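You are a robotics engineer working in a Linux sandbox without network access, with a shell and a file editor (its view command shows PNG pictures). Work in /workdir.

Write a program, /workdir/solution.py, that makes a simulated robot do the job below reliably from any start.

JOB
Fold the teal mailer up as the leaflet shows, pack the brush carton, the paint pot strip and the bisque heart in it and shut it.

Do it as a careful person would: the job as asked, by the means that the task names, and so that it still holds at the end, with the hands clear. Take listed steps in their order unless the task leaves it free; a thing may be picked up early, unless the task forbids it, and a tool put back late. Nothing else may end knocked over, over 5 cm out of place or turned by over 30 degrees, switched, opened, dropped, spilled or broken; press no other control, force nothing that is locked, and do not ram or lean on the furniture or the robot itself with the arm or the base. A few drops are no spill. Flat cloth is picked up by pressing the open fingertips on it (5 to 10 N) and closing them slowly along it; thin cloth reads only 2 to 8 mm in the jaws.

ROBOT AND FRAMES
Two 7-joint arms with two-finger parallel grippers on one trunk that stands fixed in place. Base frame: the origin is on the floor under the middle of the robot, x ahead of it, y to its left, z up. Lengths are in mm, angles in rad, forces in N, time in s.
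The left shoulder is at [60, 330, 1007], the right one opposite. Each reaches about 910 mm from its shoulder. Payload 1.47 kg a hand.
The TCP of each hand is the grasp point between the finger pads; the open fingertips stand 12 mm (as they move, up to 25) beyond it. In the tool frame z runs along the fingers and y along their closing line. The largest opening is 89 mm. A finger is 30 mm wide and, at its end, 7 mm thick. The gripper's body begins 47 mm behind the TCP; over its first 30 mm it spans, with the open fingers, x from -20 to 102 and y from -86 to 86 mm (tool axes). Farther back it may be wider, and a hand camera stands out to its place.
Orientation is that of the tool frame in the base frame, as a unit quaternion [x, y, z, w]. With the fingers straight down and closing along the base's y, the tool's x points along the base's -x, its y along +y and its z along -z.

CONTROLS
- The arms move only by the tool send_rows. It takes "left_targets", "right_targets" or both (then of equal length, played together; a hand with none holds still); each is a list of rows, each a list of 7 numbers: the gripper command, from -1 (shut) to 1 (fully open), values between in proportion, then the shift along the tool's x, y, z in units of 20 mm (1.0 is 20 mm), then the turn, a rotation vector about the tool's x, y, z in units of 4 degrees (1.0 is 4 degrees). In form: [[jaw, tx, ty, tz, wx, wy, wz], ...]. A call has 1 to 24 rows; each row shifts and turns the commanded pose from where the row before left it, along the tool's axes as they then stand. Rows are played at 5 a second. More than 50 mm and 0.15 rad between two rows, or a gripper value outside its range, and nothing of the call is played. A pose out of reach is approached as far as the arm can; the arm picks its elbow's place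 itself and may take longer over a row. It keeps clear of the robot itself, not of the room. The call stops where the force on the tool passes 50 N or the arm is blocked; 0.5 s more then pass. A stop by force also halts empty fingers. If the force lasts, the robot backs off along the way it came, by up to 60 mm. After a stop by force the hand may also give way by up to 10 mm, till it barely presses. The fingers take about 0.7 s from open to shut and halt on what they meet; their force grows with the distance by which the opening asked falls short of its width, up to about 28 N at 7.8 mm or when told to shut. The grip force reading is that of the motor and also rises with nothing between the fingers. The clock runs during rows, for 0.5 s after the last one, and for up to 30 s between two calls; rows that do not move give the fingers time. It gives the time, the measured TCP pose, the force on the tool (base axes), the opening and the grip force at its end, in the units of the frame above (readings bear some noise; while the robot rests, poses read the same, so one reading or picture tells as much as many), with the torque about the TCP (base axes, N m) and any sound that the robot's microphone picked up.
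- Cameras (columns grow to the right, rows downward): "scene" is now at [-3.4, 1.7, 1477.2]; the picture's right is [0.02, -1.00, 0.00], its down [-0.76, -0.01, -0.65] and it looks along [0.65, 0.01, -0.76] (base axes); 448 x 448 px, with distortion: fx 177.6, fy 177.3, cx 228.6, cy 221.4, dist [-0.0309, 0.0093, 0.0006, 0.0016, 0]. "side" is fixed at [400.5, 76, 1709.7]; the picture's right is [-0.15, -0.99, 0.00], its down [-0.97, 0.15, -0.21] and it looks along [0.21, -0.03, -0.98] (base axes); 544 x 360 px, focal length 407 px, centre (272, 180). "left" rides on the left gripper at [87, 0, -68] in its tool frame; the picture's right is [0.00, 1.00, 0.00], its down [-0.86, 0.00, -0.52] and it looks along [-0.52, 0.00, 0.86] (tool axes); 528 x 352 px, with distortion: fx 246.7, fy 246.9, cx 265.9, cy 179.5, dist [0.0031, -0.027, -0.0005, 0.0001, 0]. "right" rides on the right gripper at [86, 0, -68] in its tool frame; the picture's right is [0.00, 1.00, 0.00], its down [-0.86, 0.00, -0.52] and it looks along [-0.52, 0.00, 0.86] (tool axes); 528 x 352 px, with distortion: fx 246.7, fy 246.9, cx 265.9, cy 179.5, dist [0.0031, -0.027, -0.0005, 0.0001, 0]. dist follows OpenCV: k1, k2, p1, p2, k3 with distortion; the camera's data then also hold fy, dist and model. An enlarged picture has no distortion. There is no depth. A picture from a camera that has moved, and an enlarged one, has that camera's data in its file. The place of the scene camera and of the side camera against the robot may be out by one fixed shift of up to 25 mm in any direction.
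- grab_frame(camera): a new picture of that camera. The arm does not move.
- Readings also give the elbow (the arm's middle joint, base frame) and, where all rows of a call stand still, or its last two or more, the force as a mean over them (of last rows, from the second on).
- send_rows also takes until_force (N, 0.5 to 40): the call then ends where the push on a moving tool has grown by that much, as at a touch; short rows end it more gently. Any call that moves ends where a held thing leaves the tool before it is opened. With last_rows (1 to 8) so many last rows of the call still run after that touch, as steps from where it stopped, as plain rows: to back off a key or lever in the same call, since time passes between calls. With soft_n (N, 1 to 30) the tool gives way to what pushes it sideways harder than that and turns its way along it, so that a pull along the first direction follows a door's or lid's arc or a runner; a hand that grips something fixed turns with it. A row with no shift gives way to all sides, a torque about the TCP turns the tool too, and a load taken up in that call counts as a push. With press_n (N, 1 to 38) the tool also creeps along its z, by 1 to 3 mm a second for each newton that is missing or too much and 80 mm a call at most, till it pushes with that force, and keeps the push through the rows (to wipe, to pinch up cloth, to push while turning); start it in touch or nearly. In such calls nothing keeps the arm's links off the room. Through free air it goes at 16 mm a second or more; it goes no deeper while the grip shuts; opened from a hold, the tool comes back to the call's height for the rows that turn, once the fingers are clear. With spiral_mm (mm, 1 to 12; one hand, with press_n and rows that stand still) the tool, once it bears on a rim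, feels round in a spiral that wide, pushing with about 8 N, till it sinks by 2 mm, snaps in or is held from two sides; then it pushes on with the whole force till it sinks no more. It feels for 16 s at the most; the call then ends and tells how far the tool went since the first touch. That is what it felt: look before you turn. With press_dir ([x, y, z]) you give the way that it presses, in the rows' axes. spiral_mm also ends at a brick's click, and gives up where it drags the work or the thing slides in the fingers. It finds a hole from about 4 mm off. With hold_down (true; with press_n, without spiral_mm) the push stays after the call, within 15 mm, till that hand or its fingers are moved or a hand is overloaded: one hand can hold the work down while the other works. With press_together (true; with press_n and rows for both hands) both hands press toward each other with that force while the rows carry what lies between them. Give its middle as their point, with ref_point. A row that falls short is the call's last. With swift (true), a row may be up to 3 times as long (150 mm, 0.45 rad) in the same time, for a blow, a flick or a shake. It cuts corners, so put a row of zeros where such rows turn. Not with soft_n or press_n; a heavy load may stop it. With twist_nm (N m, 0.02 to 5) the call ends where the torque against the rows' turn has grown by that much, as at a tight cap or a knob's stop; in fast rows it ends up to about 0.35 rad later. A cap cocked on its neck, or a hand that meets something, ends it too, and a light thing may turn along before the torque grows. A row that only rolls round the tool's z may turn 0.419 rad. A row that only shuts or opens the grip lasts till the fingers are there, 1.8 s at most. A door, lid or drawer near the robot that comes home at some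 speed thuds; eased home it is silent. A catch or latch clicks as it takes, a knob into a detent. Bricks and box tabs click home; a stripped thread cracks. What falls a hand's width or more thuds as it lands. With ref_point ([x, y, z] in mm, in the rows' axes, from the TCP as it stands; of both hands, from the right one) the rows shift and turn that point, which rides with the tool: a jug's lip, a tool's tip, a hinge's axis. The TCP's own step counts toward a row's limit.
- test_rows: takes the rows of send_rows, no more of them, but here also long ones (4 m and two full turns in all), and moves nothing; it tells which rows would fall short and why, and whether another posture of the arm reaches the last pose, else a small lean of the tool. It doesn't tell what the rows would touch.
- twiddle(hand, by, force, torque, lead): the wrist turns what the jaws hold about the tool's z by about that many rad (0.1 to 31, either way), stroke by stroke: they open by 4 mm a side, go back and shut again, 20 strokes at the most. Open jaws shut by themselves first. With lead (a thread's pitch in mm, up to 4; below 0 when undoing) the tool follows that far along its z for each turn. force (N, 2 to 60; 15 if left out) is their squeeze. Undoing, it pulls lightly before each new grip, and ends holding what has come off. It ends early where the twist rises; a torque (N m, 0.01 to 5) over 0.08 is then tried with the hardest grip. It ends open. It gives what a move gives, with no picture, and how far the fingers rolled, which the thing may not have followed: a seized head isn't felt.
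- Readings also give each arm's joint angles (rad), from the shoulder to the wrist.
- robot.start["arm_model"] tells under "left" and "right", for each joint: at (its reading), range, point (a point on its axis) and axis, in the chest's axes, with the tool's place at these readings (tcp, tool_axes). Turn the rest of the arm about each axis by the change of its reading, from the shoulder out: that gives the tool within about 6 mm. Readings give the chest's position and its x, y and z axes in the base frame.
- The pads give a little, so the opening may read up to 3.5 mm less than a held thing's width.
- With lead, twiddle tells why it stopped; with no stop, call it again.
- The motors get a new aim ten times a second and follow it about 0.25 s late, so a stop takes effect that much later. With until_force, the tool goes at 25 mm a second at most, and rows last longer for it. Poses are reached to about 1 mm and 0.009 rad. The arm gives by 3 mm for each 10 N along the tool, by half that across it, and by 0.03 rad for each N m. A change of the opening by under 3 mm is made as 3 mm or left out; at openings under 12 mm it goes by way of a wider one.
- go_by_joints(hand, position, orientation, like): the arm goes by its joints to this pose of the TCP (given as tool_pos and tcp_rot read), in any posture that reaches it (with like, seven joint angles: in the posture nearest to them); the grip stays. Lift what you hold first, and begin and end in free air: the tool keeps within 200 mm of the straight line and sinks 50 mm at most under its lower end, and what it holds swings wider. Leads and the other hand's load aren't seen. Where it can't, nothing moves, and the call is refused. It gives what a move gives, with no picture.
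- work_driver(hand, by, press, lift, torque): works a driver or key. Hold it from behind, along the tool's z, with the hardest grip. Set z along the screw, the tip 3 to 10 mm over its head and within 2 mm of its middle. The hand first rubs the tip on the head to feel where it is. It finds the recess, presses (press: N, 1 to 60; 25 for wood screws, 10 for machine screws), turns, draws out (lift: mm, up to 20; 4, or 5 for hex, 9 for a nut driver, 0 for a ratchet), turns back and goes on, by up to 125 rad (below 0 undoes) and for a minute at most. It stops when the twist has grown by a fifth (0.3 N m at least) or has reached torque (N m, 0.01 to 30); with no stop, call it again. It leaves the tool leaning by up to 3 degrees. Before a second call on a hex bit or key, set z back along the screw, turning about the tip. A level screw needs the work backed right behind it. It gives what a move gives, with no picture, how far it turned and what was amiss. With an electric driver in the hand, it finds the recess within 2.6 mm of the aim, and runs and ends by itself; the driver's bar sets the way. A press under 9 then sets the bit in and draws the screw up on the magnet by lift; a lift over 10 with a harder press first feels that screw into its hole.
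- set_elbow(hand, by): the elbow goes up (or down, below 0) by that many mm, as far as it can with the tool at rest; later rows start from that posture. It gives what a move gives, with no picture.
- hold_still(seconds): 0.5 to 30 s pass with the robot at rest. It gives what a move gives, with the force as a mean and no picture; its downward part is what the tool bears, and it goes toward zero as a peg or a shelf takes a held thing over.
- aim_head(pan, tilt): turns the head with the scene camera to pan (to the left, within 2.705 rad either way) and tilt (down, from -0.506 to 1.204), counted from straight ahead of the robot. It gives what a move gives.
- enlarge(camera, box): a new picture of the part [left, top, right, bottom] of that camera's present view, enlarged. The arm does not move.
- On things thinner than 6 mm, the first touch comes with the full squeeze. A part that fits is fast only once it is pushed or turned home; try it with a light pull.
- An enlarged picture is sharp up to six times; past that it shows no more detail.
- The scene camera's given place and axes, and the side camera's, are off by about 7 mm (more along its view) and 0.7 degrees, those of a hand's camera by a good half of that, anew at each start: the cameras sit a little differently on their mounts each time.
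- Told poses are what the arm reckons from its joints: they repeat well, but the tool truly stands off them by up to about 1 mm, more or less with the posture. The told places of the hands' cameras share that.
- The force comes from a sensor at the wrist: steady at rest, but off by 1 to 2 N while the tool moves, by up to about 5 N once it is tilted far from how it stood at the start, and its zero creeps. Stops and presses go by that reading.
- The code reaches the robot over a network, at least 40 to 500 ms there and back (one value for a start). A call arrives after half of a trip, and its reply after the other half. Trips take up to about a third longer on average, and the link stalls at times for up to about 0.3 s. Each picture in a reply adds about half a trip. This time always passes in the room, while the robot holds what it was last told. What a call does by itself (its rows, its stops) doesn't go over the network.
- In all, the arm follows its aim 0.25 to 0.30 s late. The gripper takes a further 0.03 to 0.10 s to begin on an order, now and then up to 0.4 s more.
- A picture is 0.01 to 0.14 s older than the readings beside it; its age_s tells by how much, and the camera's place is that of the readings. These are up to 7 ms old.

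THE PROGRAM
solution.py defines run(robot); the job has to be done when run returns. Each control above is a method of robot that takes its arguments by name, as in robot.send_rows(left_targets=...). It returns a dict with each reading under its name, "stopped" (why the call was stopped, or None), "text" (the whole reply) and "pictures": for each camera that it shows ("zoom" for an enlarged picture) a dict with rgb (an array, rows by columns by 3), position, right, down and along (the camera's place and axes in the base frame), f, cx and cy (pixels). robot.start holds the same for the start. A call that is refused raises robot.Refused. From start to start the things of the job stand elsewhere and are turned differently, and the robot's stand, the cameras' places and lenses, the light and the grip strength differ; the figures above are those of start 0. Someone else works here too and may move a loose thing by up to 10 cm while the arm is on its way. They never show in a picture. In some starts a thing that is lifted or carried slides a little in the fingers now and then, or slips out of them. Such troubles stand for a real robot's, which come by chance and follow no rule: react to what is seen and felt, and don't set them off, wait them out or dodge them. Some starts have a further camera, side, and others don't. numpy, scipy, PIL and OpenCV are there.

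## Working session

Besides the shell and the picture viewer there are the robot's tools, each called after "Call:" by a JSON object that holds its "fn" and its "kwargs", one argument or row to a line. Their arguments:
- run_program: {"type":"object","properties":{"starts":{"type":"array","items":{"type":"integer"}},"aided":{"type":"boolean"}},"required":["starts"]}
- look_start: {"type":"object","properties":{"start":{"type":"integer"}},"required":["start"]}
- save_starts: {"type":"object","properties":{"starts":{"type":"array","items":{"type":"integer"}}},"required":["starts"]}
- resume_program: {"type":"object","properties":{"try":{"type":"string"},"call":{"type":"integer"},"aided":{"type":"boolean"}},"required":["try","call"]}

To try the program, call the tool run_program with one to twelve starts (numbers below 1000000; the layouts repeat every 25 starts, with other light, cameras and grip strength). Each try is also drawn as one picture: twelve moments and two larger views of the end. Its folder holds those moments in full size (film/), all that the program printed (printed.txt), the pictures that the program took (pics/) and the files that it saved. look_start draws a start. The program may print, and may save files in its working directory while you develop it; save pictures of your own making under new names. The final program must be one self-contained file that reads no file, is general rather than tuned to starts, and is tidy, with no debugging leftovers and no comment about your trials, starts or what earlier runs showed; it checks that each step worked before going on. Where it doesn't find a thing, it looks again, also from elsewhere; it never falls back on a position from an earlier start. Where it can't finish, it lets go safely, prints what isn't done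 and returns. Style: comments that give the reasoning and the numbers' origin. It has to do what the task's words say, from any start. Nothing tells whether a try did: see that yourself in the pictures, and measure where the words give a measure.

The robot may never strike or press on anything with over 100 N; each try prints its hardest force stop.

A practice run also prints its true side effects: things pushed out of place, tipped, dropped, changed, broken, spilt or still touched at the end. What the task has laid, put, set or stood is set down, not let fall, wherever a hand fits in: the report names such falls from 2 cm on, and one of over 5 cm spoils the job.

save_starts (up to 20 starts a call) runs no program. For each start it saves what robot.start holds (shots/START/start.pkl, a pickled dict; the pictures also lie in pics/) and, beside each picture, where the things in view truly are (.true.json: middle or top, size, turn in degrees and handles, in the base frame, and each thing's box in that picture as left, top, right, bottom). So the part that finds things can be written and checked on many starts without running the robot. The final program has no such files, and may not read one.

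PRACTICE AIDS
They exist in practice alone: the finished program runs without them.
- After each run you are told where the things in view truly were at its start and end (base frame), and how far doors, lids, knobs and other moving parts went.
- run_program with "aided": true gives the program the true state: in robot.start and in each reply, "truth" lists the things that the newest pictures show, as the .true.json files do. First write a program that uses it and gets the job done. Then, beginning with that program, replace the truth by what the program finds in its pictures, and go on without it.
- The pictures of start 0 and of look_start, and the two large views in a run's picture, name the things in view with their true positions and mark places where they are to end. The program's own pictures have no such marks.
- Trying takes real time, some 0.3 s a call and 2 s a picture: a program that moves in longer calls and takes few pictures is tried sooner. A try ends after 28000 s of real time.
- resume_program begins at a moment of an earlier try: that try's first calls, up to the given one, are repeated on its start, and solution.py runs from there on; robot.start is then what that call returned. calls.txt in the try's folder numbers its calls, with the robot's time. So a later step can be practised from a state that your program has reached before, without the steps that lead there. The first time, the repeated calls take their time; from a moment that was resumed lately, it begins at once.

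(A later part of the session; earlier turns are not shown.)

View /workdir/shots/0/pics/000_side.png

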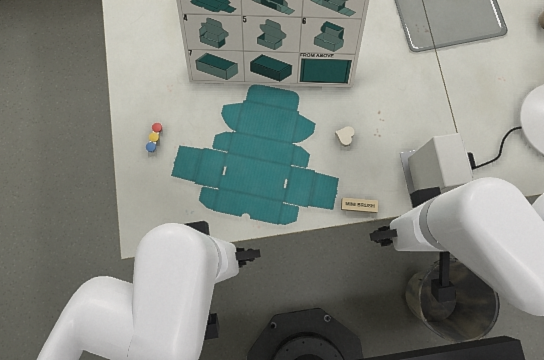

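```bash
cd /workdir; python3 -c "import mujoco; print(mujoco.__version__)"; ls $(python3 -c "import numpy,os;print(os.path.dirname(os.path.dirname(numpy.__file__)))"); python3 - <<'E'
import json,glob,pickle
for s in range(25):
    th={}
    for f in glob.glob(f'shots/{s}/pics/*.true.json'):
        for t in json.load(open(f))['things']: th[t['name']]=t
    d=pickle.load(open(f'shots/{s}/start.pkl','rb'))
    print(s,list(d['pictures']),d['left_tool_pos'],d['right_tool_pos'],d['chest position'])
    for n,t in th.items():
        if 'moves' not in t: print('    ',n,t.get('centre',t.get('top')),t['size'],t['yaw'])
    print('    ',[n.replace('teal mailer ','') for n,t in th.items() if 'moves' in t])
E
```

```text
3.10.0
OpenGL
PIL
__pycache__
absl
absl_py-2.2.2.dist-info
etils
etils-1.12.0.dist-info
fsspec
fsspec-2024.12.0.dist-info
glfw
glfw-2.10.0.dist-info
importlib_resources
importlib_resources-6.4.4.dist-info
mujoco
mujoco-3.10.0.dist-info
mujoco.libs
numpy
numpy-2.3.5.dist-info
numpy.libs
pillow-12.3.0.dist-info
pillow.libs
pyopengl-3.1.10.dist-info
scipy
scipy-1.16.1.dist-info
scipy.libs
typing_extensions-4.15.0.dist-info
typing_extensions.py
zipp
zipp-3.21.0.dist-info
0 ['scene', 'right', 'left', 'side'] [430.9, 169.7, 1033.5] [428.8, -174.1, 1026.0] [0.1, -0.1, 1007.1]
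     teal mailer [628.0, 79.0, 752.0] [166.0, 91.0, 3.0] -111.0
     brush carton [520.0, -159.0, 758.0] [85.0, 28.0, 16.0] -104.0
     teal mailer inside [632.0, 78.0, 753.0] [122.0, 64.0] -111.0
     paint pot strip [764.0, 312.0, 758.0] [76.0, 24.0, 16.0] 158.0
     bisque heart [699.0, -155.0, 758.0] [49.0, 45.0, 16.0] 151.0
     drying fan plug [565.0, -372.0, 865.0] [36.0, 40.0, 43.0] 0.0
     ['front wall', 'right inner wall', 'left front ear', 'right wall top', 'right front ear', 'right outer wall', 'left outer wall', 'left wall top', 'right back ear', 'left inner wall']
1 ['scene', 'right', 'left', 'side'] [432.9, 162.9, 1057.8] [425.5, -272.1, 1056.9] [-0.0, -0.1, 1007.1]
     teal mailer [571.0, -36.0, 751.0] [166.0, 91.0, 3.0] -96.0
     brush carton [678.0, -210.0, 758.0] [85.0, 28.0, 16.0] -17.0
     teal mailer inside [575.0, -36.0, 753.0] [122.0, 64.0] -96.0
     paint pot strip [790.0, 176.0, 758.0] [76.0, 24.0, 16.0] -44.0
     bisque heart [517.0, -322.0, 758.0] [49.0, 45.0, 16.0] 77.0
     drying fan plug [515.0, -472.0, 865.0] [36.0, 40.0, 43.0] 0.0
     ['left front ear', 'right inner wall', 'right front ear', 'left inner wall', 'right wall top', 'left wall top', 'left outer wall', 'right outer wall', 'front wall', 'right back ear']
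2 ['scene', 'right', 'left', 'side'] [431.6, 165.4, 1048.2] [445.1, -127.0, 999.7] [0.1, 0.0, 1007.0]
     teal mailer [592.0, 64.0, 751.0] [166.0, 91.0, 3.0] -75.0
     brush carton [790.0, -256.0, 758.0] [85.0, 28.0, 16.0] -161.0
     teal mailer inside [596.0, 65.0, 753.0] [122.0, 64.0] -75.0
     paint pot strip [741.0, 358.0, 758.0] [76.0, 24.0, 16.0] 46.0
     bisque heart [547.0, -150.0, 758.0] [49.0, 45.0, 16.0] 60.0
     drying fan plug [565.0, -372.0, 865.0] [36.0, 40.0, 43.0] 0.0
     ['right front ear', 'left front ear', 'front wall', 'right wall top', 'right inner wall', 'right outer wall', 'left wall top', 'left outer wall', 'left inner wall', 'left back ear']
3 ['scene', 'right', 'left', 'side'] [406.2, 221.7, 1032.8] [436.9, -151.8, 1022.2] [-0.1, 0.2, 1007.0]
     teal mailer [505.0, 60.0, 751.0] [166.0, 91.0, 3.0] -92.0
     brush carton [744.0, -162.0, 758.0] [85.0, 28.0, 16.0] -123.0
     teal mailer inside [509.0, 60.0, 753.0] [122.0, 64.0] -92.0
     paint pot strip [551.0, 357.0, 758.0] [76.0, 24.0, 16.0] 63.0
     bisque heart [542.0, -198.0, 758.0] [49.0, 45.0, 16.0] 140.0
     drying fan plug [515.0, -322.0, 865.0] [36.0, 40.0, 43.0] 0.0
     ['right inner wall', 'right wall top', 'left front ear', 'right front ear', 'right outer wall', 'left wall top', 'left inner wall', 'left outer wall', 'right back ear', 'front wall']
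4 ['scene', 'right', 'left', 'side'] [434.4, 161.5, 1043.5] [426.2, -180.5, 1030.0] [-0.1, 0.2, 1007.1]
     teal mailer [564.0, 56.0, 751.0] [166.0, 91.0, 3.0] -118.0
     brush carton [616.0, -172.0, 758.0] [85.0, 28.0, 16.0] 162.0
     teal mailer inside [567.0, 54.0, 753.0] [122.0, 64.0] -118.0
     paint pot strip [517.0, 312.0, 758.0] [76.0, 24.0, 16.0] 26.0
     bisque heart [733.0, -194.0, 758.0] [49.0, 45.0, 16.0] -64.0
     drying fan plug [515.0, -372.0, 865.0] [36.0, 40.0, 43.0] 0.0
     ['right inner wall', 'front wall', 'right wall top', 'left front ear', 'right outer wall', 'right front ear', 'right back ear', 'left outer wall', 'left wall top', 'left inner wall']
5 ['scene', 'right', 'left', 'side'] [446.9, 120.6, 1046.9] [380.2, -322.7, 1091.5] [0.0, 0.1, 1007.1]
     teal mailer [504.0, -98.0, 751.0] [166.0, 91.0, 3.0] -97.0
     brush carton [707.0, -281.0, 758.0] [85.0, 28.0, 16.0] -156.0
     teal mailer inside [508.0, -99.0, 753.0] [122.0, 64.0] -97.0
     paint pot strip [625.0, 92.0, 758.0] [76.0, 24.0, 16.0] 0.0
     bisque heart [604.0, -335.0, 758.0] [49.0, 45.0, 16.0] -160.0
     drying fan plug [515.0, -472.0, 865.0] [36.0, 40.0, 43.0] 0.0
     ['left inner wall', 'left wall top', 'left front ear', 'left outer wall', 'left back ear', 'right inner wall', 'front wall', 'right wall top', 'right front ear', 'right outer wall']
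6 ['scene', 'right', 'left', 'side'] [483.9, 226.1, 983.6] [433.7, -161.4, 1041.2] [-0.1, -0.0, 1007.0]
     teal mailer [576.0, 113.0, 751.0] [166.0, 91.0, 3.0] -125.0
     brush carton [756.0, -226.0, 758.0] [85.0, 28.0, 16.0] 111.0
     teal mailer inside [579.0, 111.0, 753.0] [122.0, 64.0] -125.0
     paint pot strip [533.0, 317.0, 758.0] [76.0, 24.0, 16.0] 97.0
     bisque heart [651.0, -131.0, 758.0] [49.0, 45.0, 16.0] -107.0
     drying fan plug [515.0, -372.0, 865.0] [36.0, 40.0, 43.0] 0.0
     ['front wall', 'left front ear', 'right front ear', 'left outer wall', 'left wall top', 'left inner wall', 'right outer wall', 'back wall', 'left back ear', 'right inner wall']
7 ['scene', 'right', 'left', 'side'] [437.8, 150.1, 998.8] [412.1, -210.7, 1088.5] [0.0, -0.0, 1006.9]
     teal mailer [601.0, 23.0, 751.0] [166.0, 91.0, 3.0] -60.0
     brush carton [742.0, -223.0, 758.0] [85.0, 28.0, 16.0] 166.0
     teal mailer inside [604.0, 25.0, 753.0] [122.0, 64.0] -60.0
     paint pot strip [712.0, 310.0, 758.0] [76.0, 24.0, 16.0] 18.0
     bisque heart [789.0, -59.0, 758.0] [49.0, 45.0, 16.0] 121.0
     drying fan plug [565.0, -372.0, 865.0] [36.0, 40.0, 43.0] 0.0
     ['left inner wall', 'left wall top', 'left front ear', 'left outer wall', 'left back ear', 'front wall', 'back wall', 'left lid wing', 'right front ear', 'lid']
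8 ['scene', 'right', 'left', 'side'] [429.5, 172.6, 1020.6] [423.9, -186.3, 1060.5] [-0.1, 0.0, 1006.9]
     teal mailer [538.0, -20.0, 751.0] [166.0, 91.0, 3.0] -105.0
     brush carton [749.0, -222.0, 758.0] [85.0, 28.0, 16.0] 16.0
     teal mailer inside [542.0, -21.0, 753.0] [122.0, 64.0] -105.0
     paint pot strip [508.0, 271.0, 758.0] [76.0, 24.0, 16.0] -48.0
     bisque heart [582.0, -317.0, 758.0] [49.0, 45.0, 16.0] 61.0
     ['left front ear', 'left wall top', 'left inner wall', 'left outer wall', 'right inner wall', 'right wall top', 'right front ear', 'front wall', 'right outer wall', 'right back ear', 'left back ear']
9 ['scene', 'right', 'left', 'side'] [514.5, 85.9, 1064.3] [453.3, -291.5, 1009.5] [-0.0, -0.1, 1007.2]
     teal mailer [600.0, -56.0, 751.0] [166.0, 91.0, 3.0] -103.0
     brush carton [637.0, -307.0, 758.0] [85.0, 28.0, 16.0] -94.0
     teal mailer inside [604.0, -57.0, 753.0] [122.0, 64.0] -103.0
     paint pot strip [697.0, 215.0, 758.0] [76.0, 24.0, 16.0] 162.0
     bisque heart [732.0, -373.0, 758.0] [49.0, 45.0, 16.0] -79.0
     drying fan plug [515.0, -472.0, 865.0] [36.0, 40.0, 43.0] 0.0
     ['right inner wall', 'right wall top', 'right front ear', 'right outer wall', 'left front ear', 'left outer wall', 'left wall top', 'front wall', 'left inner wall', 'right back ear']
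10 ['scene', 'right', 'left', 'side'] [385.3, 70.6, 1081.2] [383.8, -258.7, 1092.2] [-0.1, -0.1, 1007.0]
     teal mailer [576.0, -82.0, 751.0] [166.0, 91.0, 3.0] -56.0
     brush carton [636.0, -357.0, 758.0] [85.0, 28.0, 16.0] 86.0
     teal mailer inside [579.0, -80.0, 753.0] [122.0, 64.0] -56.0
     paint pot strip [564.0, 132.0, 758.0] [76.0, 24.0, 16.0] -167.0
     bisque heart [761.0, -287.0, 758.0] [49.0, 45.0, 16.0] 155.0
     drying fan plug [515.0, -472.0, 865.0] [36.0, 40.0, 43.0] 0.0
     ['left inner wall', 'left wall top', 'left front ear', 'left outer wall', 'left back ear', 'front wall', 'right front ear', 'left lid wing', 'back wall', 'right outer wall']
11 ['scene', 'right', 'left', 'side'] [441.1, 139.4, 1027.8] [435.0, -158.5, 1023.9] [0.0, -0.0, 1007.0]
     teal mailer [566.0, 59.0, 751.0] [166.0, 91.0, 3.0] -98.0
     brush carton [599.0, -206.0, 758.0] [85.0, 28.0, 16.0] -70.0
     teal mailer inside [570.0, 59.0, 753.0] [122.0, 64.0] -98.0
     paint pot strip [751.0, 235.0, 758.0] [76.0, 24.0, 16.0] -87.0
     bisque heart [507.0, -268.0, 758.0] [49.0, 45.0, 16.0] 36.0
     drying fan plug [515.0, -422.0, 865.0] [36.0, 40.0, 43.0] 0.0
     ['left front ear', 'front wall', 'right inner wall', 'right wall top', 'right front ear', 'left outer wall', 'right outer wall', 'left wall top', 'left inner wall', 'left back ear']
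12 ['scene', 'right', 'left', 'side'] [433.4, 162.2, 1010.0] [435.5, -157.9, 1017.3] [0.1, 0.1, 1006.9]
     teal mailer [577.0, 56.0, 751.0] [166.0, 91.0, 3.0] -93.0
     brush carton [738.0, -177.0, 758.0] [85.0, 28.0, 16.0] 134.0
     teal mailer inside [581.0, 56.0, 753.0] [122.0, 64.0] -93.0
     paint pot strip [717.0, 236.0, 758.0] [76.0, 24.0, 16.0] -71.0
     bisque heart [645.0, -281.0, 758.0] [49.0, 45.0, 16.0] 4.0
     drying fan plug [515.0, -422.0, 865.0] [36.0, 40.0, 43.0] 0.0
     ['left front ear', 'front wall', 'right front ear', 'right inner wall', 'left outer wall', 'left wall top', 'right wall top', 'left inner wall', 'right outer wall', 'left back ear']
13 ['scene', 'right', 'left', 'side'] [423.3, 187.3, 1011.1] [419.9, -194.3, 1087.5] [0.0, -0.0, 1006.8]
     teal mailer [564.0, -7.0, 751.0] [166.0, 91.0, 3.0] -112.0
     brush carton [695.0, -283.0, 758.0] [85.0, 28.0, 16.0] 51.0
     teal mailer inside [568.0, -8.0, 753.0] [122.0, 64.0] -112.0
     paint pot strip [549.0, 260.0, 758.0] [76.0, 24.0, 16.0] 172.0
     bisque heart [579.0, -236.0, 758.0] [49.0, 45.0, 16.0] -124.0
     drying fan plug [515.0, -422.0, 865.0] [36.0, 40.0, 43.0] 0.0
     ['left front ear', 'front wall', 'left outer wall', 'left wall top', 'left inner wall', 'right inner wall', 'right wall top', 'right front ear', 'right outer wall', 'left back ear']
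14 ['scene', 'right', 'left', 'side'] [431.1, 166.5, 1023.5] [406.7, -220.8, 1063.1] [-0.2, 0.1, 1006.9]
     teal mailer [601.0, 33.0, 751.0] [166.0, 91.0, 3.0] -65.0
     brush carton [701.0, -282.0, 758.0] [85.0, 28.0, 16.0] -93.0
     teal mailer inside [605.0, 35.0, 753.0] [122.0, 64.0] -65.0
     paint pot strip [633.0, 297.0, 758.0] [76.0, 24.0, 16.0] 5.0
     bisque heart [573.0, -199.0, 758.0] [49.0, 45.0, 16.0] 149.0
     drying fan plug [515.0, -422.0, 865.0] [36.0, 40.0, 43.0] 0.0
     ['left front ear', 'left inner wall', 'left wall top', 'left outer wall', 'front wall', 'left back ear', 'back wall', 'right front ear', 'left lid wing', 'lid']
15 ['scene', 'right', 'left', 'side'] [437.8, 273.2, 992.3] [439.3, -145.8, 1010.7] [0.0, 0.1, 1007.0]
     teal mailer [605.0, 111.0, 751.0] [166.0, 91.0, 3.0] -78.0
     brush carton [594.0, -202.0, 758.0] [85.0, 28.0, 16.0] -14.0
     teal mailer inside [609.0, 111.0, 753.0] [122.0, 64.0] -78.0
     paint pot strip [501.0, 338.0, 758.0] [76.0, 24.0, 16.0] -97.0
     bisque heart [772.0, -183.0, 758.0] [49.0, 45.0, 16.0] -36.0
     drying fan plug [515.0, -372.0, 865.0] [36.0, 40.0, 43.0] 0.0
     ['left front ear', 'left inner wall', 'left wall top', 'left outer wall', 'front wall', 'right front ear', 'left back ear', 'right inner wall', 'right wall top', 'right outer wall']
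16 ['scene', 'right', 'left', 'side'] [418.8, 197.3, 1055.5] [381.9, -86.4, 1059.0] [0.0, -0.0, 1007.1]
     teal mailer [559.0, 62.0, 751.0] [166.0, 91.0, 3.0] -66.0
     brush carton [769.0, -75.0, 758.0] [85.0, 28.0, 16.0] -33.0
     teal mailer inside [562.0, 64.0, 753.0] [122.0, 64.0] -66.0
     paint pot strip [772.0, 377.0, 758.0] [76.0, 24.0, 16.0] -123.0
     bisque heart [511.0, -119.0, 758.0] [49.0, 45.0, 16.0] 33.0
     drying fan plug [515.0, -322.0, 865.0] [36.0, 40.0, 43.0] 0.0
     ['left inner wall', 'left front ear', 'left wall top', 'left outer wall', 'right front ear', 'left back ear', 'front wall', 'right outer wall', 'back wall', 'left lid wing']
17 ['scene', 'right', 'left', 'side'] [365.4, 140.9, 1089.1] [438.5, -148.1, 1044.4] [-0.1, 0.1, 1006.8]
     teal mailer [537.0, 80.0, 751.0] [166.0, 91.0, 3.0] -122.0
     brush carton [701.0, -199.0, 758.0] [85.0, 28.0, 16.0] 163.0
     teal mailer inside [541.0, 78.0, 753.0] [122.0, 64.0] -122.0
     paint pot strip [534.0, 282.0, 758.0] [76.0, 24.0, 16.0] 57.0
     bisque heart [501.0, -205.0, 758.0] [49.0, 45.0, 16.0] -78.0
     drying fan plug [515.0, -372.0, 865.0] [36.0, 40.0, 43.0] 0.0
     ['right inner wall', 'right wall top', 'right outer wall', 'right back ear', 'right front ear', 'right lid wing', 'front wall', 'left front ear', 'back wall', 'lid']
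18 ['scene', 'right', 'left', 'side'] [461.0, 41.1, 1018.4] [455.7, -263.4, 991.2] [0.1, -0.1, 1007.1]
     teal mailer [592.0, -118.0, 751.0] [166.0, 91.0, 3.0] -110.0
     brush carton [717.0, -356.0, 758.0] [85.0, 28.0, 16.0] 10.0
     teal mailer inside [595.0, -119.0, 753.0] [122.0, 64.0] -110.0
     paint pot strip [689.0, 220.0, 758.0] [76.0, 24.0, 16.0] -102.0
     bisque heart [622.0, -328.0, 758.0] [49.0, 45.0, 16.0] -72.0
     drying fan plug [515.0, -522.0, 865.0] [36.0, 40.0, 43.0] 0.0
     ['right inner wall', 'right front ear', 'right wall top', 'right outer wall', 'left front ear', 'right back ear', 'front wall', 'left outer wall', 'left wall top', 'left inner wall']
19 ['scene', 'right', 'left', 'side'] [440.4, 141.9, 984.7] [440.1, -307.9, 1045.1] [-0.2, -0.0, 1006.9]
     teal mailer [589.0, -40.0, 751.0] [166.0, 91.0, 3.0] -91.0
     brush carton [675.0, -283.0, 758.0] [85.0, 28.0, 16.0] -85.0
     teal mailer inside [593.0, -40.0, 753.0] [122.0, 64.0] -91.0
     paint pot strip [577.0, 242.0, 758.0] [76.0, 24.0, 16.0] 51.0
     bisque heart [831.0, -280.0, 758.0] [49.0, 45.0, 16.0] 168.0
     drying fan plug [565.0, -472.0, 865.0] [36.0, 40.0, 43.0] 0.0
     ['left front ear', 'left inner wall', 'left wall top', 'left outer wall', 'front wall', 'left back ear', 'right inner wall', 'right front ear', 'right wall top', 'right outer wall']
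20 ['scene', 'right', 'left', 'side'] [462.8, 267.0, 1015.7] [441.0, -140.7, 1003.1] [-0.1, -0.1, 1006.9]
     teal mailer [587.0, 87.0, 751.0] [166.0, 91.0, 3.0] -124.0
     brush carton [749.0, -234.0, 758.0] [85.0, 28.0, 16.0] -76.0
     teal mailer inside [590.0, 85.0, 753.0] [122.0, 64.0] -124.0
     paint pot strip [805.0, 335.0, 758.0] [76.0, 24.0, 16.0] -12.0
     bisque heart [630.0, -182.0, 758.0] [49.0, 45.0, 16.0] -172.0
     drying fan plug [565.0, -372.0, 865.0] [36.0, 40.0, 43.0] 0.0
     ['right inner wall', 'right wall top', 'left front ear', 'right outer wall', 'front wall', 'right back ear', 'right front ear', 'left outer wall', 'right lid wing', 'left wall top']
21 ['scene', 'right', 'left', 'side'] [428.4, 175.2, 1044.5] [404.4, -224.8, 1077.4] [-0.0, 0.0, 1007.1]
     teal mailer [578.0, 17.0, 751.0] [166.0, 91.0, 3.0] -121.0
     brush carton [776.0, -261.0, 758.0] [85.0, 28.0, 16.0] 115.0
     teal mailer inside [581.0, 15.0, 753.0] [122.0, 64.0] -121.0
     paint pot strip [766.0, 278.0, 758.0] [76.0, 24.0, 16.0] -118.0
     bisque heart [581.0, -175.0, 758.0] [49.0, 45.0, 16.0] 150.0
     drying fan plug [515.0, -422.0, 865.0] [36.0, 40.0, 43.0] 0.0
     ['left front ear', 'front wall', 'right inner wall', 'right front ear', 'right wall top', 'left outer wall', 'left wall top', 'right outer wall', 'left inner wall', 'right back ear']
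22 ['scene', 'right', 'left', 'side'] [441.0, 283.8, 1028.9] [512.6, -85.5, 1013.0] [0.0, 0.2, 1007.0]
     teal mailer [601.0, 207.0, 751.0] [166.0, 91.0, 3.0] 156.0
     brush carton [721.0, -85.0, 758.0] [85.0, 28.0, 16.0] -24.0
     teal mailer inside [600.0, 203.0, 753.0] [122.0, 64.0] 156.0
     paint pot strip [568.0, 405.0, 758.0] [76.0, 24.0, 16.0] -124.0
     bisque heart [538.0, -160.0, 758.0] [49.0, 45.0, 16.0] 169.0
     drying fan plug [515.0, -322.0, 865.0] [36.0, 40.0, 43.0] 0.0
     ['right inner wall', 'tuck flap', 'right wall top', 'right outer wall', 'right front ear', 'right back ear', 'lid', 'left lid wing', 'right lid wing', 'front wall']
23 ['scene', 'right', 'left', 'side'] [381.6, 87.4, 1088.6] [404.9, -223.6, 1086.4] [0.1, -0.1, 1007.0]
     teal mailer [579.0, -8.0, 751.0] [166.0, 91.0, 3.0] -92.0
     brush carton [708.0, -322.0, 758.0] [85.0, 28.0, 16.0] -90.0
     teal mailer inside [583.0, -9.0, 753.0] [122.0, 64.0] -92.0
     paint pot strip [664.0, 228.0, 758.0] [76.0, 24.0, 16.0] -42.0
     bisque heart [548.0, -324.0, 758.0] [49.0, 45.0, 16.0] 37.0
     drying fan plug [515.0, -472.0, 865.0] [36.0, 40.0, 43.0] 0.0
     ['left front ear', 'right front ear', 'front wall', 'right inner wall', 'right wall top', 'right outer wall', 'left outer wall', 'left wall top', 'left inner wall', 'right back ear']
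24 ['scene', 'right', 'left', 'side'] [362.0, 148.7, 1082.4] [441.7, -135.7, 1010.0] [0.1, -0.0, 1007.0]
     teal mailer [585.0, 100.0, 751.0] [166.0, 91.0, 3.0] -111.0
     brush carton [648.0, -120.0, 758.0] [85.0, 28.0, 16.0] -10.0
     teal mailer inside [589.0, 98.0, 753.0] [122.0, 64.0] -111.0
     paint pot strip [834.0, 231.0, 758.0] [76.0, 24.0, 16.0] -161.0
     bisque heart [560.0, -194.0, 758.0] [49.0, 45.0, 16.0] -167.0
     ['right inner wall', 'right wall top', 'right outer wall', 'right front ear', 'right back ear', 'front wall', 'right lid wing', 'left front ear', 'back wall', 'lid', 'left outer wall']
```

```bash
cd /workdir; mkdir -p v; python3 - <<'E'
from PIL import Image
import os
for k,c in enumerate(['side','left']):
  for j,rng in enumerate([range(0,12),range(12,24)]):
    W=Image.new('RGB',(544*3,360*4))
    for i,s in enumerate(rng):
        f=f'shots/{s}/pics/000_{c}.png'
        if os.path.exists(f): W.paste(Image.open(f),((i%3)*544,(i//3)*360))
    W.save(f'v/{c}{j}.png')
E
```

```text
(no output)
```

View /workdir/v/side0.png

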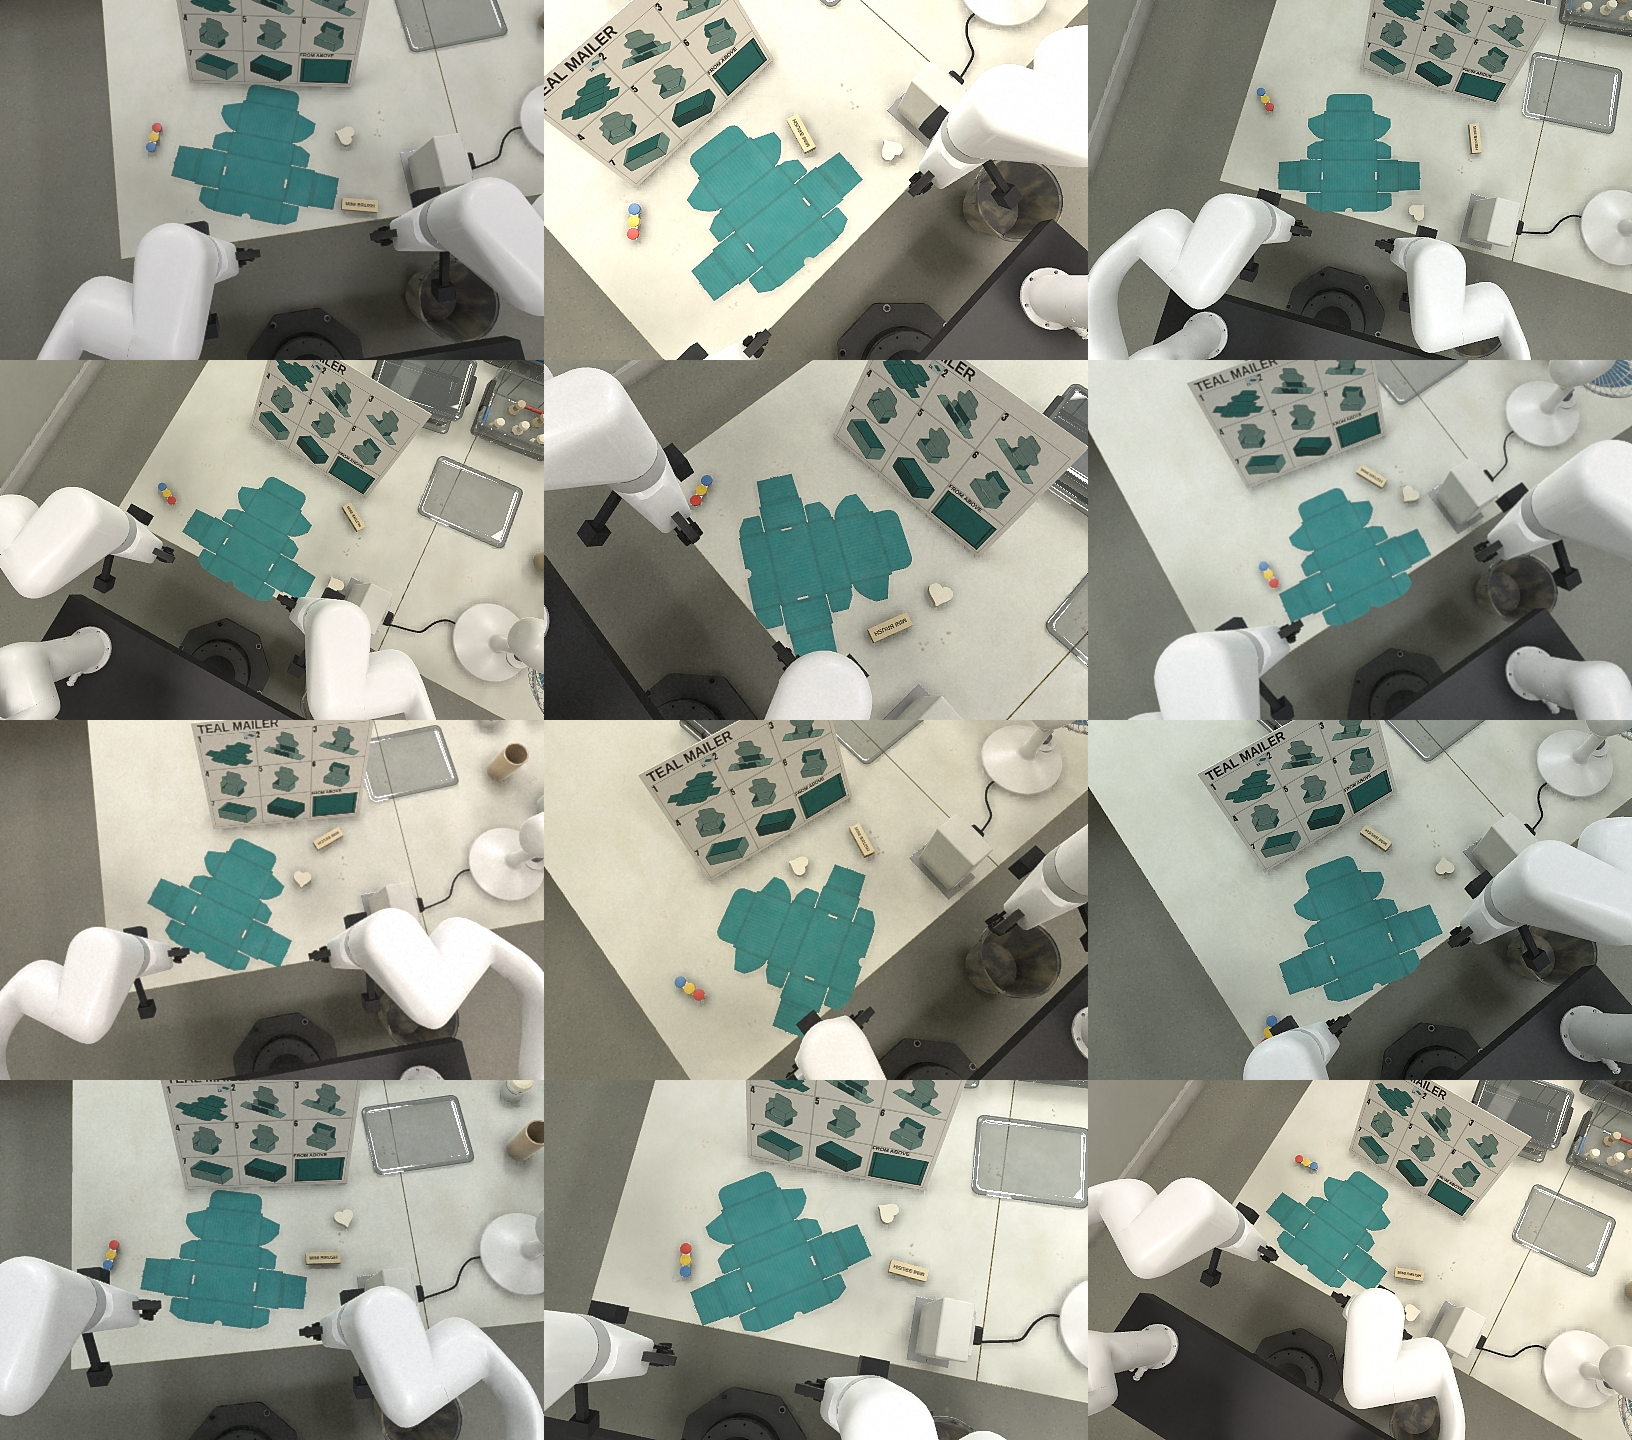

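View /workdir/v/side1.png

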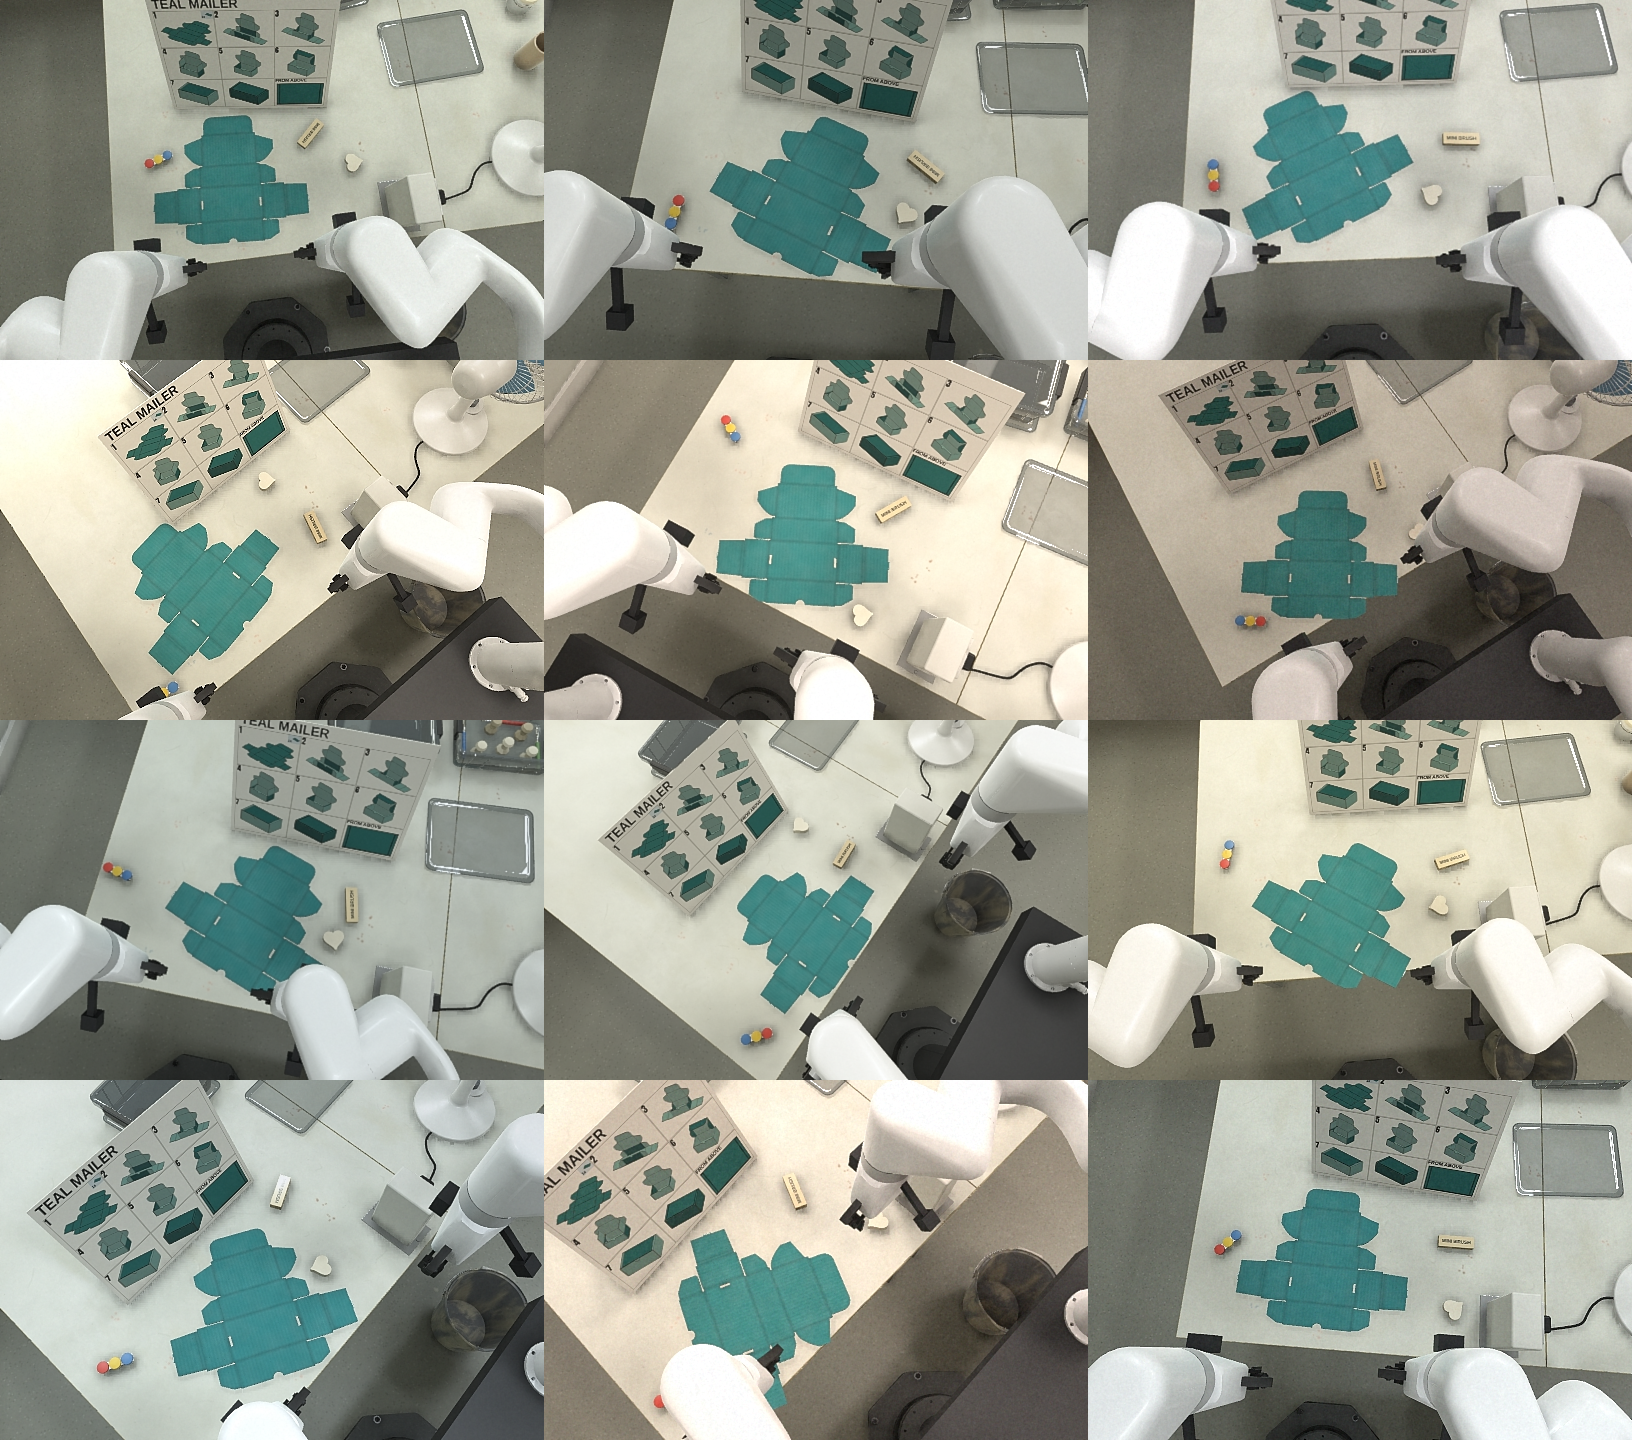

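```bash
cd /workdir; cat > solution.py <<'E'
import numpy as np, pickle
def run(robot):
    print([m for m in dir(robot) if not m.startswith('_')])
    r=robot.enlarge(camera='scene',box=[195,125,285,215])
    print(r['text'])
    r=robot.enlarge(camera='scene',box=[195,130,255,190])
    r=robot.enlarge(camera='scene',box=[225,130,285,190])
    r=robot.enlarge(camera='side',box=[165,75,345,235])
    r=robot.enlarge(camera='side',box=[165,135,260,230])
    r=robot.enlarge(camera='side',box=[255,135,350,230])
    r=robot.enlarge(camera='side',box=[215,75,325,175])
    r=robot.enlarge(camera='side',box=[175,0,275,90])
    r=robot.enlarge(camera='side',box=[265,0,365,90])
    r=robot.send_rows(left_targets=[[-1,0,0,0,0,0,0]]*3)
    print(r['text']); print(r.keys()); print(r.get('truth'))
    r=robot.grab_frame(camera='left')
    print(r['text']); print(r.keys())
E
```

```text
(no output)
```

Call:
{"fn": "run_program", "kwargs": {
  "starts": [0],
  "aided": true
}}

```text
start 0: the program ran to its end; ended at 3 s after 11 calls; force stops 0; side effects: none; picture: runs/003_start0/film.png
truly, at the start (base frame, mm): teal mailer middle [628.0, 79.0, 752.0], turned -111.0 degrees; brush carton middle [520.0, -159.0, 758.0], turned -104.0 degrees; teal mailer inside top [632.0, 78.0, 753.0], turned -111.0 degrees; paint pot strip middle [764.0, 312.0, 758.0], turned 158.0 degrees; bisque heart middle [699.0, -155.0, 758.0], turned 151.0 degrees; drying fan plug middle [565.0, -372.0, 865.0], turned 0.0 degrees; teal mailer front wall middle [560.0, 105.0, 751.0], turned to 0.0 degrees (shut 90.0, open 0.0); teal mailer right inner wall middle [566.0, -84.0, 752.0], turned to -0.0 degrees (shut 90.0, open 0.0); teal mailer left front ear middle [596.0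, 198.0, 751.0], turned to -0.0 degrees (shut 90.0, open 0.0); teal mailer right wall top middle [577.0, -55.0, 752.0], turned to -0.0 degrees (shut 90.0, open 0.0); teal mailer right front ear middle [525.0, 12.0, 751.0], turned to 0.0 degrees (shut 90.0, open 0.0); teal mailer right outer wall middle [589.0, -26.0, 752.0], turned to 0.0 degrees (shut 90.0, open 0.0); teal mailer left outer wall middle [668.0, 184.0, 752.0], turned to 0.0 degrees (shut 90.0, open 0.0); teal mailer left wall top middle [680.0, 214.0, 752.0], turned to 0.0 degrees (shut 90.0, open 0.0); teal mailer right back ear middle [661.0, -40.0, 752.0], turned to 0.0 degrees (shut 90.0, open 0.0); teal mailer left inner wall middle [690.0, 242.0, 752.0], turned to 0.0 degrees (shut 90.0, open 0.0)
truly, at the end (base frame, mm): teal mailer middle [628.0, 79.0, 752.0], turned -111.0 degrees; brush carton middle [520.0, -159.0, 758.0], turned -104.0 degrees; teal mailer inside top [632.0, 78.0, 753.0], turned -111.0 degrees; paint pot strip middle [764.0, 312.0, 758.0], turned 158.0 degrees; bisque heart middle [699.0, -155.0, 758.0], turned 151.0 degrees; drying fan plug middle [565.0, -372.0, 865.0], turned 0.0 degrees; teal mailer front wall middle [560.0, 105.0, 751.0], turned to 0.0 degrees (shut 90.0, open 0.0); teal mailer right inner wall middle [566.0, -84.0, 752.0], turned to -0.0 degrees (shut 90.0, open 0.0); teal mailer left front ear middle [596.0, 198.0, 751.0], turned to -0.0 degrees (shut 90.0, open 0.0); teal mailer right wall top middle [577.0, -55.0, 752.0], turned to -0.0 degrees (shut 90.0, open 0.0); teal mailer right front ear middle [525.0, 12.0, 751.0], turned to 0.0 degrees (shut 90.0, open 0.0); teal mailer right outer wall middle [589.0, -26.0, 752.0], turned to 0.0 degrees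 (shut 90.0, open 0.0); teal mailer left outer wall middle [668.0, 184.0, 752.0], turned to 0.0 degrees (shut 90.0, open 0.0); teal mailer left wall top middle [680.0, 214.0, 752.0], turned to 0.0 degrees (shut 90.0, open 0.0); teal mailer right back ear middle [661.0, -40.0, 752.0], turned to 0.0 degrees (shut 90.0, open 0.0); teal mailer left inner wall middle [690.0, 242.0, 752.0], turned to 0.0 degrees (shut 90.0, open 0.0)
truly, parts that move: teal mailer front wall turns from 90 (shut) to 0 (open) degrees: 0 at the start, 0 to 0 on the way, 0 at the end; teal mailer right inner wall turns from 90 (shut) to 0 (open) degrees: -0 at the start, -0 to -0 on the way, -0 at the end; teal mailer left front ear turns from 90 (shut) to 0 (open) degrees: -0 at the start, -0 to -0 on the way, -0 at the end; teal mailer right wall top turns from 90 (shut) to 0 (open) degrees: -0 at the start, -0 to -0 on the way, -0 at the end; teal mailer right front ear turns from 90 (shut) to 0 (open) degrees: 0 at the start, 0 to 0 on the way, 0 at the end; teal mailer right outer wall turns from 90 (shut) to 0 (open) degrees: 0 at the start, 0 to 0 on the way, 0 at the end; teal mailer left outer wall turns from 90 (shut) to 0 (open) degrees: 0 at the start, 0 to 0 on the way, 0 at the end; teal mailer left wall top turns from 90 (shut) to 0 (open) degrees: 0 at the start, 0 to 0 on the way, 0 at the end
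[76.0, 24.0, 16.0], 'yaw': 158.0, 'tilt': 0, 'foot_top_z': [750.0, 766.0]}, {'name': 'bisque heart', 'centre': [699.0, -155.0, 758.0], 'size': [49.0, 45.0, 16.0], 'yaw': 151.0, 'tilt': 0, 'foot_top_z': [750.0, 766.0]}, {'name': 'drying fan plug', 'centre': [565.0, -372.0, 865.0], 'size': [36.0, 40.0, 43.0], 'yaw': 0.0, 'tilt': 90, 'foot_top_z': [845.0, 885.0]}, {'name': 'teal mailer front wall', 'centre': [560.0, 105.0, 751.0], 'moves': 'turns', 'axis': [0.35, 0.93, 0.0], 'pivot': [586.0, 95.0, 752.0], 'now': 0.0, 'shut_open': [90.0, 0.0]}, {'name': 'teal mailer right inner wall', 'centre': [566.0, -84.0, 752.0], 'handles': [[559.0, -103.0, 752.0]], 'moves': 'turns', 'axis': [-0.93, 0.35, 0.0], 'pivot': [576.0, -58.0, 752.0], 'now': -0.0, 'shut_open': [90.0, 0.0]}, {'name': 'teal mailer left front ear', 'centre': [596.0, 198.0, 751.0], 'handles': [[604.0, 209.0, 751.0]], 'moves': 'turns', 'axis': [0.93, -0.35, 0.0], 'pivot': [587.0, 180.0, 751.0], 'now': -0.0, 'shut_open': [90.0, 0.0]}, {'name': 'teal mailer right wall top', 'centre': [577.0, -55.0, 752.0], 'moves': 'turns', 'axis': [-0.93, 0.35, 0.0], 'pivot': [579.0, -52.0, 752.0], 'now': -0.0, 'shut_open': [90.0, 0.0]}, {'name': 'teal mailer right front ear', 'centre': [525.0, 12.0, 751.0], 'handles': [[524.0, -3.0, 752.0]], 'moves': 'turns', 'axis': [-0.93, 0.35, 0.0], 'pivot': [530.0, 31.0, 751.0], 'now': 0.0, 'shut_open': [90.0, 0.0]}, {'name': 'teal mailer right outer wall', 'centre': [589.0, -26.0, 752.0], 'moves': 'turns', 'axis': [-0.93, 0.35, 0.0], 'pivot': [599.0, 1.0, 752.0], 'now': 0.0, 'shut_open': [90.0, 0.0]}, {'name': 'teal mailer left outer wall', 'centre': [668.0, 184.0, 752.0], 'moves': 'turns', 'axis': [0.93, -0.35, 0.0], 'pivot': [658.0, 157.0, 752.0], 'now': 0.0, 'shut_open': [90.0, 0.0]}, {'name':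 'teal mailer left wall top', 'centre': [680.0, 214.0, 752.0], 'moves': 'turns', 'axis': [0.93, -0.35, 0.0], 'pivot': [678.0, 210.0, 752.0], 'now': 0.0, 'shut_open': [90.0, 0.0]}, {'name': 'teal mailer right back ear', 'centre': [661.0, -40.0, 752.0], 'handles': [[652.0, -51.0, 752.0]], 'moves': 'turns', 'axis': [-0.93, 0.35, 0.0], 'pivot': [670.0, -22.0, 752.0], 'now': 0.0, 'shut_open': [90.0, 0.0]}, {'name': 'teal mailer left inner wall', 'centre': [690.0, 242.0, 752.0], 'handles': [[698.0, 262.0, 752.0]], 'moves': 'turns', 'axis': [0.93, -0.35, 0.0], 'pivot': [681.0, 217.0, 752.0], 'now': 0.0, 'shut_open': [90.0, 0.0]}]
taken
dict_keys(['stopped', 'text', 'taken', 'truth', 'pictures'])
```

```bash
cd /workdir; ls -R runs/003_start0 | head -60; cut -c1-400 runs/003_start0/printed.txt | head -50; cat runs/003_start0/calls.txt | cut -c1-200; python3 - <<'E'
from PIL import Image
import glob
for f in sorted(glob.glob('runs/003_start0/pics/*.png')): print(f,Image.open(f).size)
E
```

```text
runs/003_start0:
calls.txt
film
film.png
pics
printed.txt
solution.py

runs/003_start0/film:
00_0s.png
01_0s.png
02_0s.png
03_0s.png
04_0s.png
05_0s.png
06_3s.png
07_3s.png
08_3s.png
09_3s.png
10_3s.png
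11_3s.png

runs/003_start0/pics:
000_left.json
000_left.png
000_right.json
000_right.png
000_scene.json
000_scene.png
000_side.json
000_side.png
001_zoom.json
001_zoom.png
002_zoom.json
002_zoom.png
003_zoom.json
003_zoom.png
004_zoom.json
004_zoom.png
005_zoom.json
005_zoom.png
006_zoom.json
006_zoom.png
007_zoom.json
007_zoom.png
008_zoom.json
008_zoom.png
009_zoom.json
009_zoom.png
011_left.json
011_left.png
['Refused', 'start']
4.91 times; it has an f, cx and cy of its own
time: 2.5
left_tool_pos: [430.9, 169.7, 1033.5]
left_tcp_rot: [0.0, 1.0, 0.0, 0.0]
left_force: [0.0, -0.1, 0.1]
left_mean force: [-0.01, 0.0, 0.01]
left_wrist_torque: [0.01, 0.01, 0.0]
left_grip_width: 0.0
left_gripper_force: 22.1
left_joint angles: [0.689, -0.262, -0.25, 2.114, -0.066, 1.283, -2.674]
left_elbow: [48.0, 357.0, 1303.0]
right_tool_pos: [428.8, -174.1, 1026.0]
right_tcp_rot: [-0.001, 1.0, 0.0, 0.0]
right_force: [-0.1, 0.1, 0.0]
right_mean force: [-0.06, 0.05, -0.03]
right_wrist_torque: [-0.01, -0.02, 0.0]
right_grip_width: 88.8
right_gripper_force: 0.1
right_joint angles: [1.435, -0.442, -0.871, 2.129, -0.344, 1.323, -2.44]
right_elbow: [87.0, -428.8, 1286.0]
left joints allow a turn about the tool's z of: [0.349, -5.934]
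chest position: [0.1, -0.1, 1007.1]
chest axes: [[1.0, 0.0, 0.0], [0.0, 1.0, 0.0], [0.0, 0.0, 1.0]]
head pan, tilt: [0.017, 0.867]
dict_keys(['stopped', 'text', 'time', 'left_tool_pos', 'left_tcp_rot', 'left_force', 'left_mean force', 'left_wrist_torque', 'left_grip_width', 'left_gripper_force', 'left_joint angles', 'left_elbow', 'right_tool_pos', 'right_tcp_rot', 'right_force', 'right_mean force', 'right_wrist_torque', 'right_grip_width', 'right_gripper_force', 'right_joint angles', 'right_elbow', "left joints allow a turn a
[{'name': 'teal mailer', 'centre': [628.0, 79.0, 752.0], 'size': [166.0, 91.0, 3.0], 'yaw': -111.0, 'tilt': 0, 'foot_top_z': [750.0, 753.0]}, {'name': 'brush carton', 'centre': [520.0, -159.0, 758.0], 'size': [85.0, 28.0, 16.0], 'yaw': -104.0, 'tilt': 0, 'foot_top_z': [750.0, 766.0]}, {'name': 'teal mailer inside', 'top': [632.0, 78.0, 753.0], 'size': [122.0, 64.0], 'yaw': -111.0}, {'name': 'paint
taken
dict_keys(['stopped', 'text', 'taken', 'truth', 'pictures'])
1 0.1 s enlarge
2 0.1 s enlarge
3 0.2 s enlarge
4 0.3 s enlarge
5 0.4 s enlarge
6 0.5 s enlarge
7 0.6 s enlarge
8 0.6 s enlarge
9 0.7 s enlarge
10 2.5 s send_rows
11 2.6 s grab_frame
runs/003_start0/pics/000_left.png (528, 352)
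runs/003_start0/pics/000_right.png (528, 352)
runs/003_start0/pics/000_scene.png (448, 448)
runs/003_start0/pics/000_side.png (544, 360)
runs/003_start0/pics/001_zoom.png (448, 448)
runs/003_start0/pics/002_zoom.png (448, 448)
runs/003_start0/pics/003_zoom.png (448, 448)
runs/003_start0/pics/004_zoom.png (544, 360)
runs/003_start0/pics/005_zoom.png (544, 360)
runs/003_start0/pics/006_zoom.png (544, 360)
runs/003_start0/pics/007_zoom.png (544, 360)
runs/003_start0/pics/008_zoom.png (544, 360)
runs/003_start0/pics/009_zoom.png (544, 360)
runs/003_start0/pics/011_left.png (528, 352)
```

```bash
cd /workdir; cat > mont.py <<'E'
import sys
from PIL import Image, ImageDraw
def mont(out,files,cols=3,scale=1.0,label=True):
    ims=[Image.open(f).convert('RGB') for f in files]
    w=int(max(i.width for i in ims)*scale);h=int(max(i.height for i in ims)*scale)
    rows=(len(ims)+cols-1)//cols
    W=Image.new('RGB',(w*cols,h*rows))
    for k,(i,f) in enumerate(zip(ims,files)):
        i=i.resize((int(i.width*scale),int(i.height*scale)),Image.LANCZOS)
        if label: ImageDraw.Draw(i).text((3,3),f.split('/')[-1],fill=(255,0,0))
        W.paste(i,((k%cols)*w,(k//cols)*h))
    W.save(out)
if __name__=='__main__':
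    mont(sys.argv[1],sys.argv[4:],int(sys.argv[2]),float(sys.argv[3]))
E
P=runs/003_start0/pics; python3 mont.py v/a.png 2 2 $P/002_zoom.png $P/003_zoom.png;  python3 mont.py v/b.png 2 1.6 $P/004_zoom.png $P/005_zoom.png $P/006_zoom.png $P/007_zoom.png $P/008_zoom.png $P/009_zoom.png
```

```text
(no output)
```

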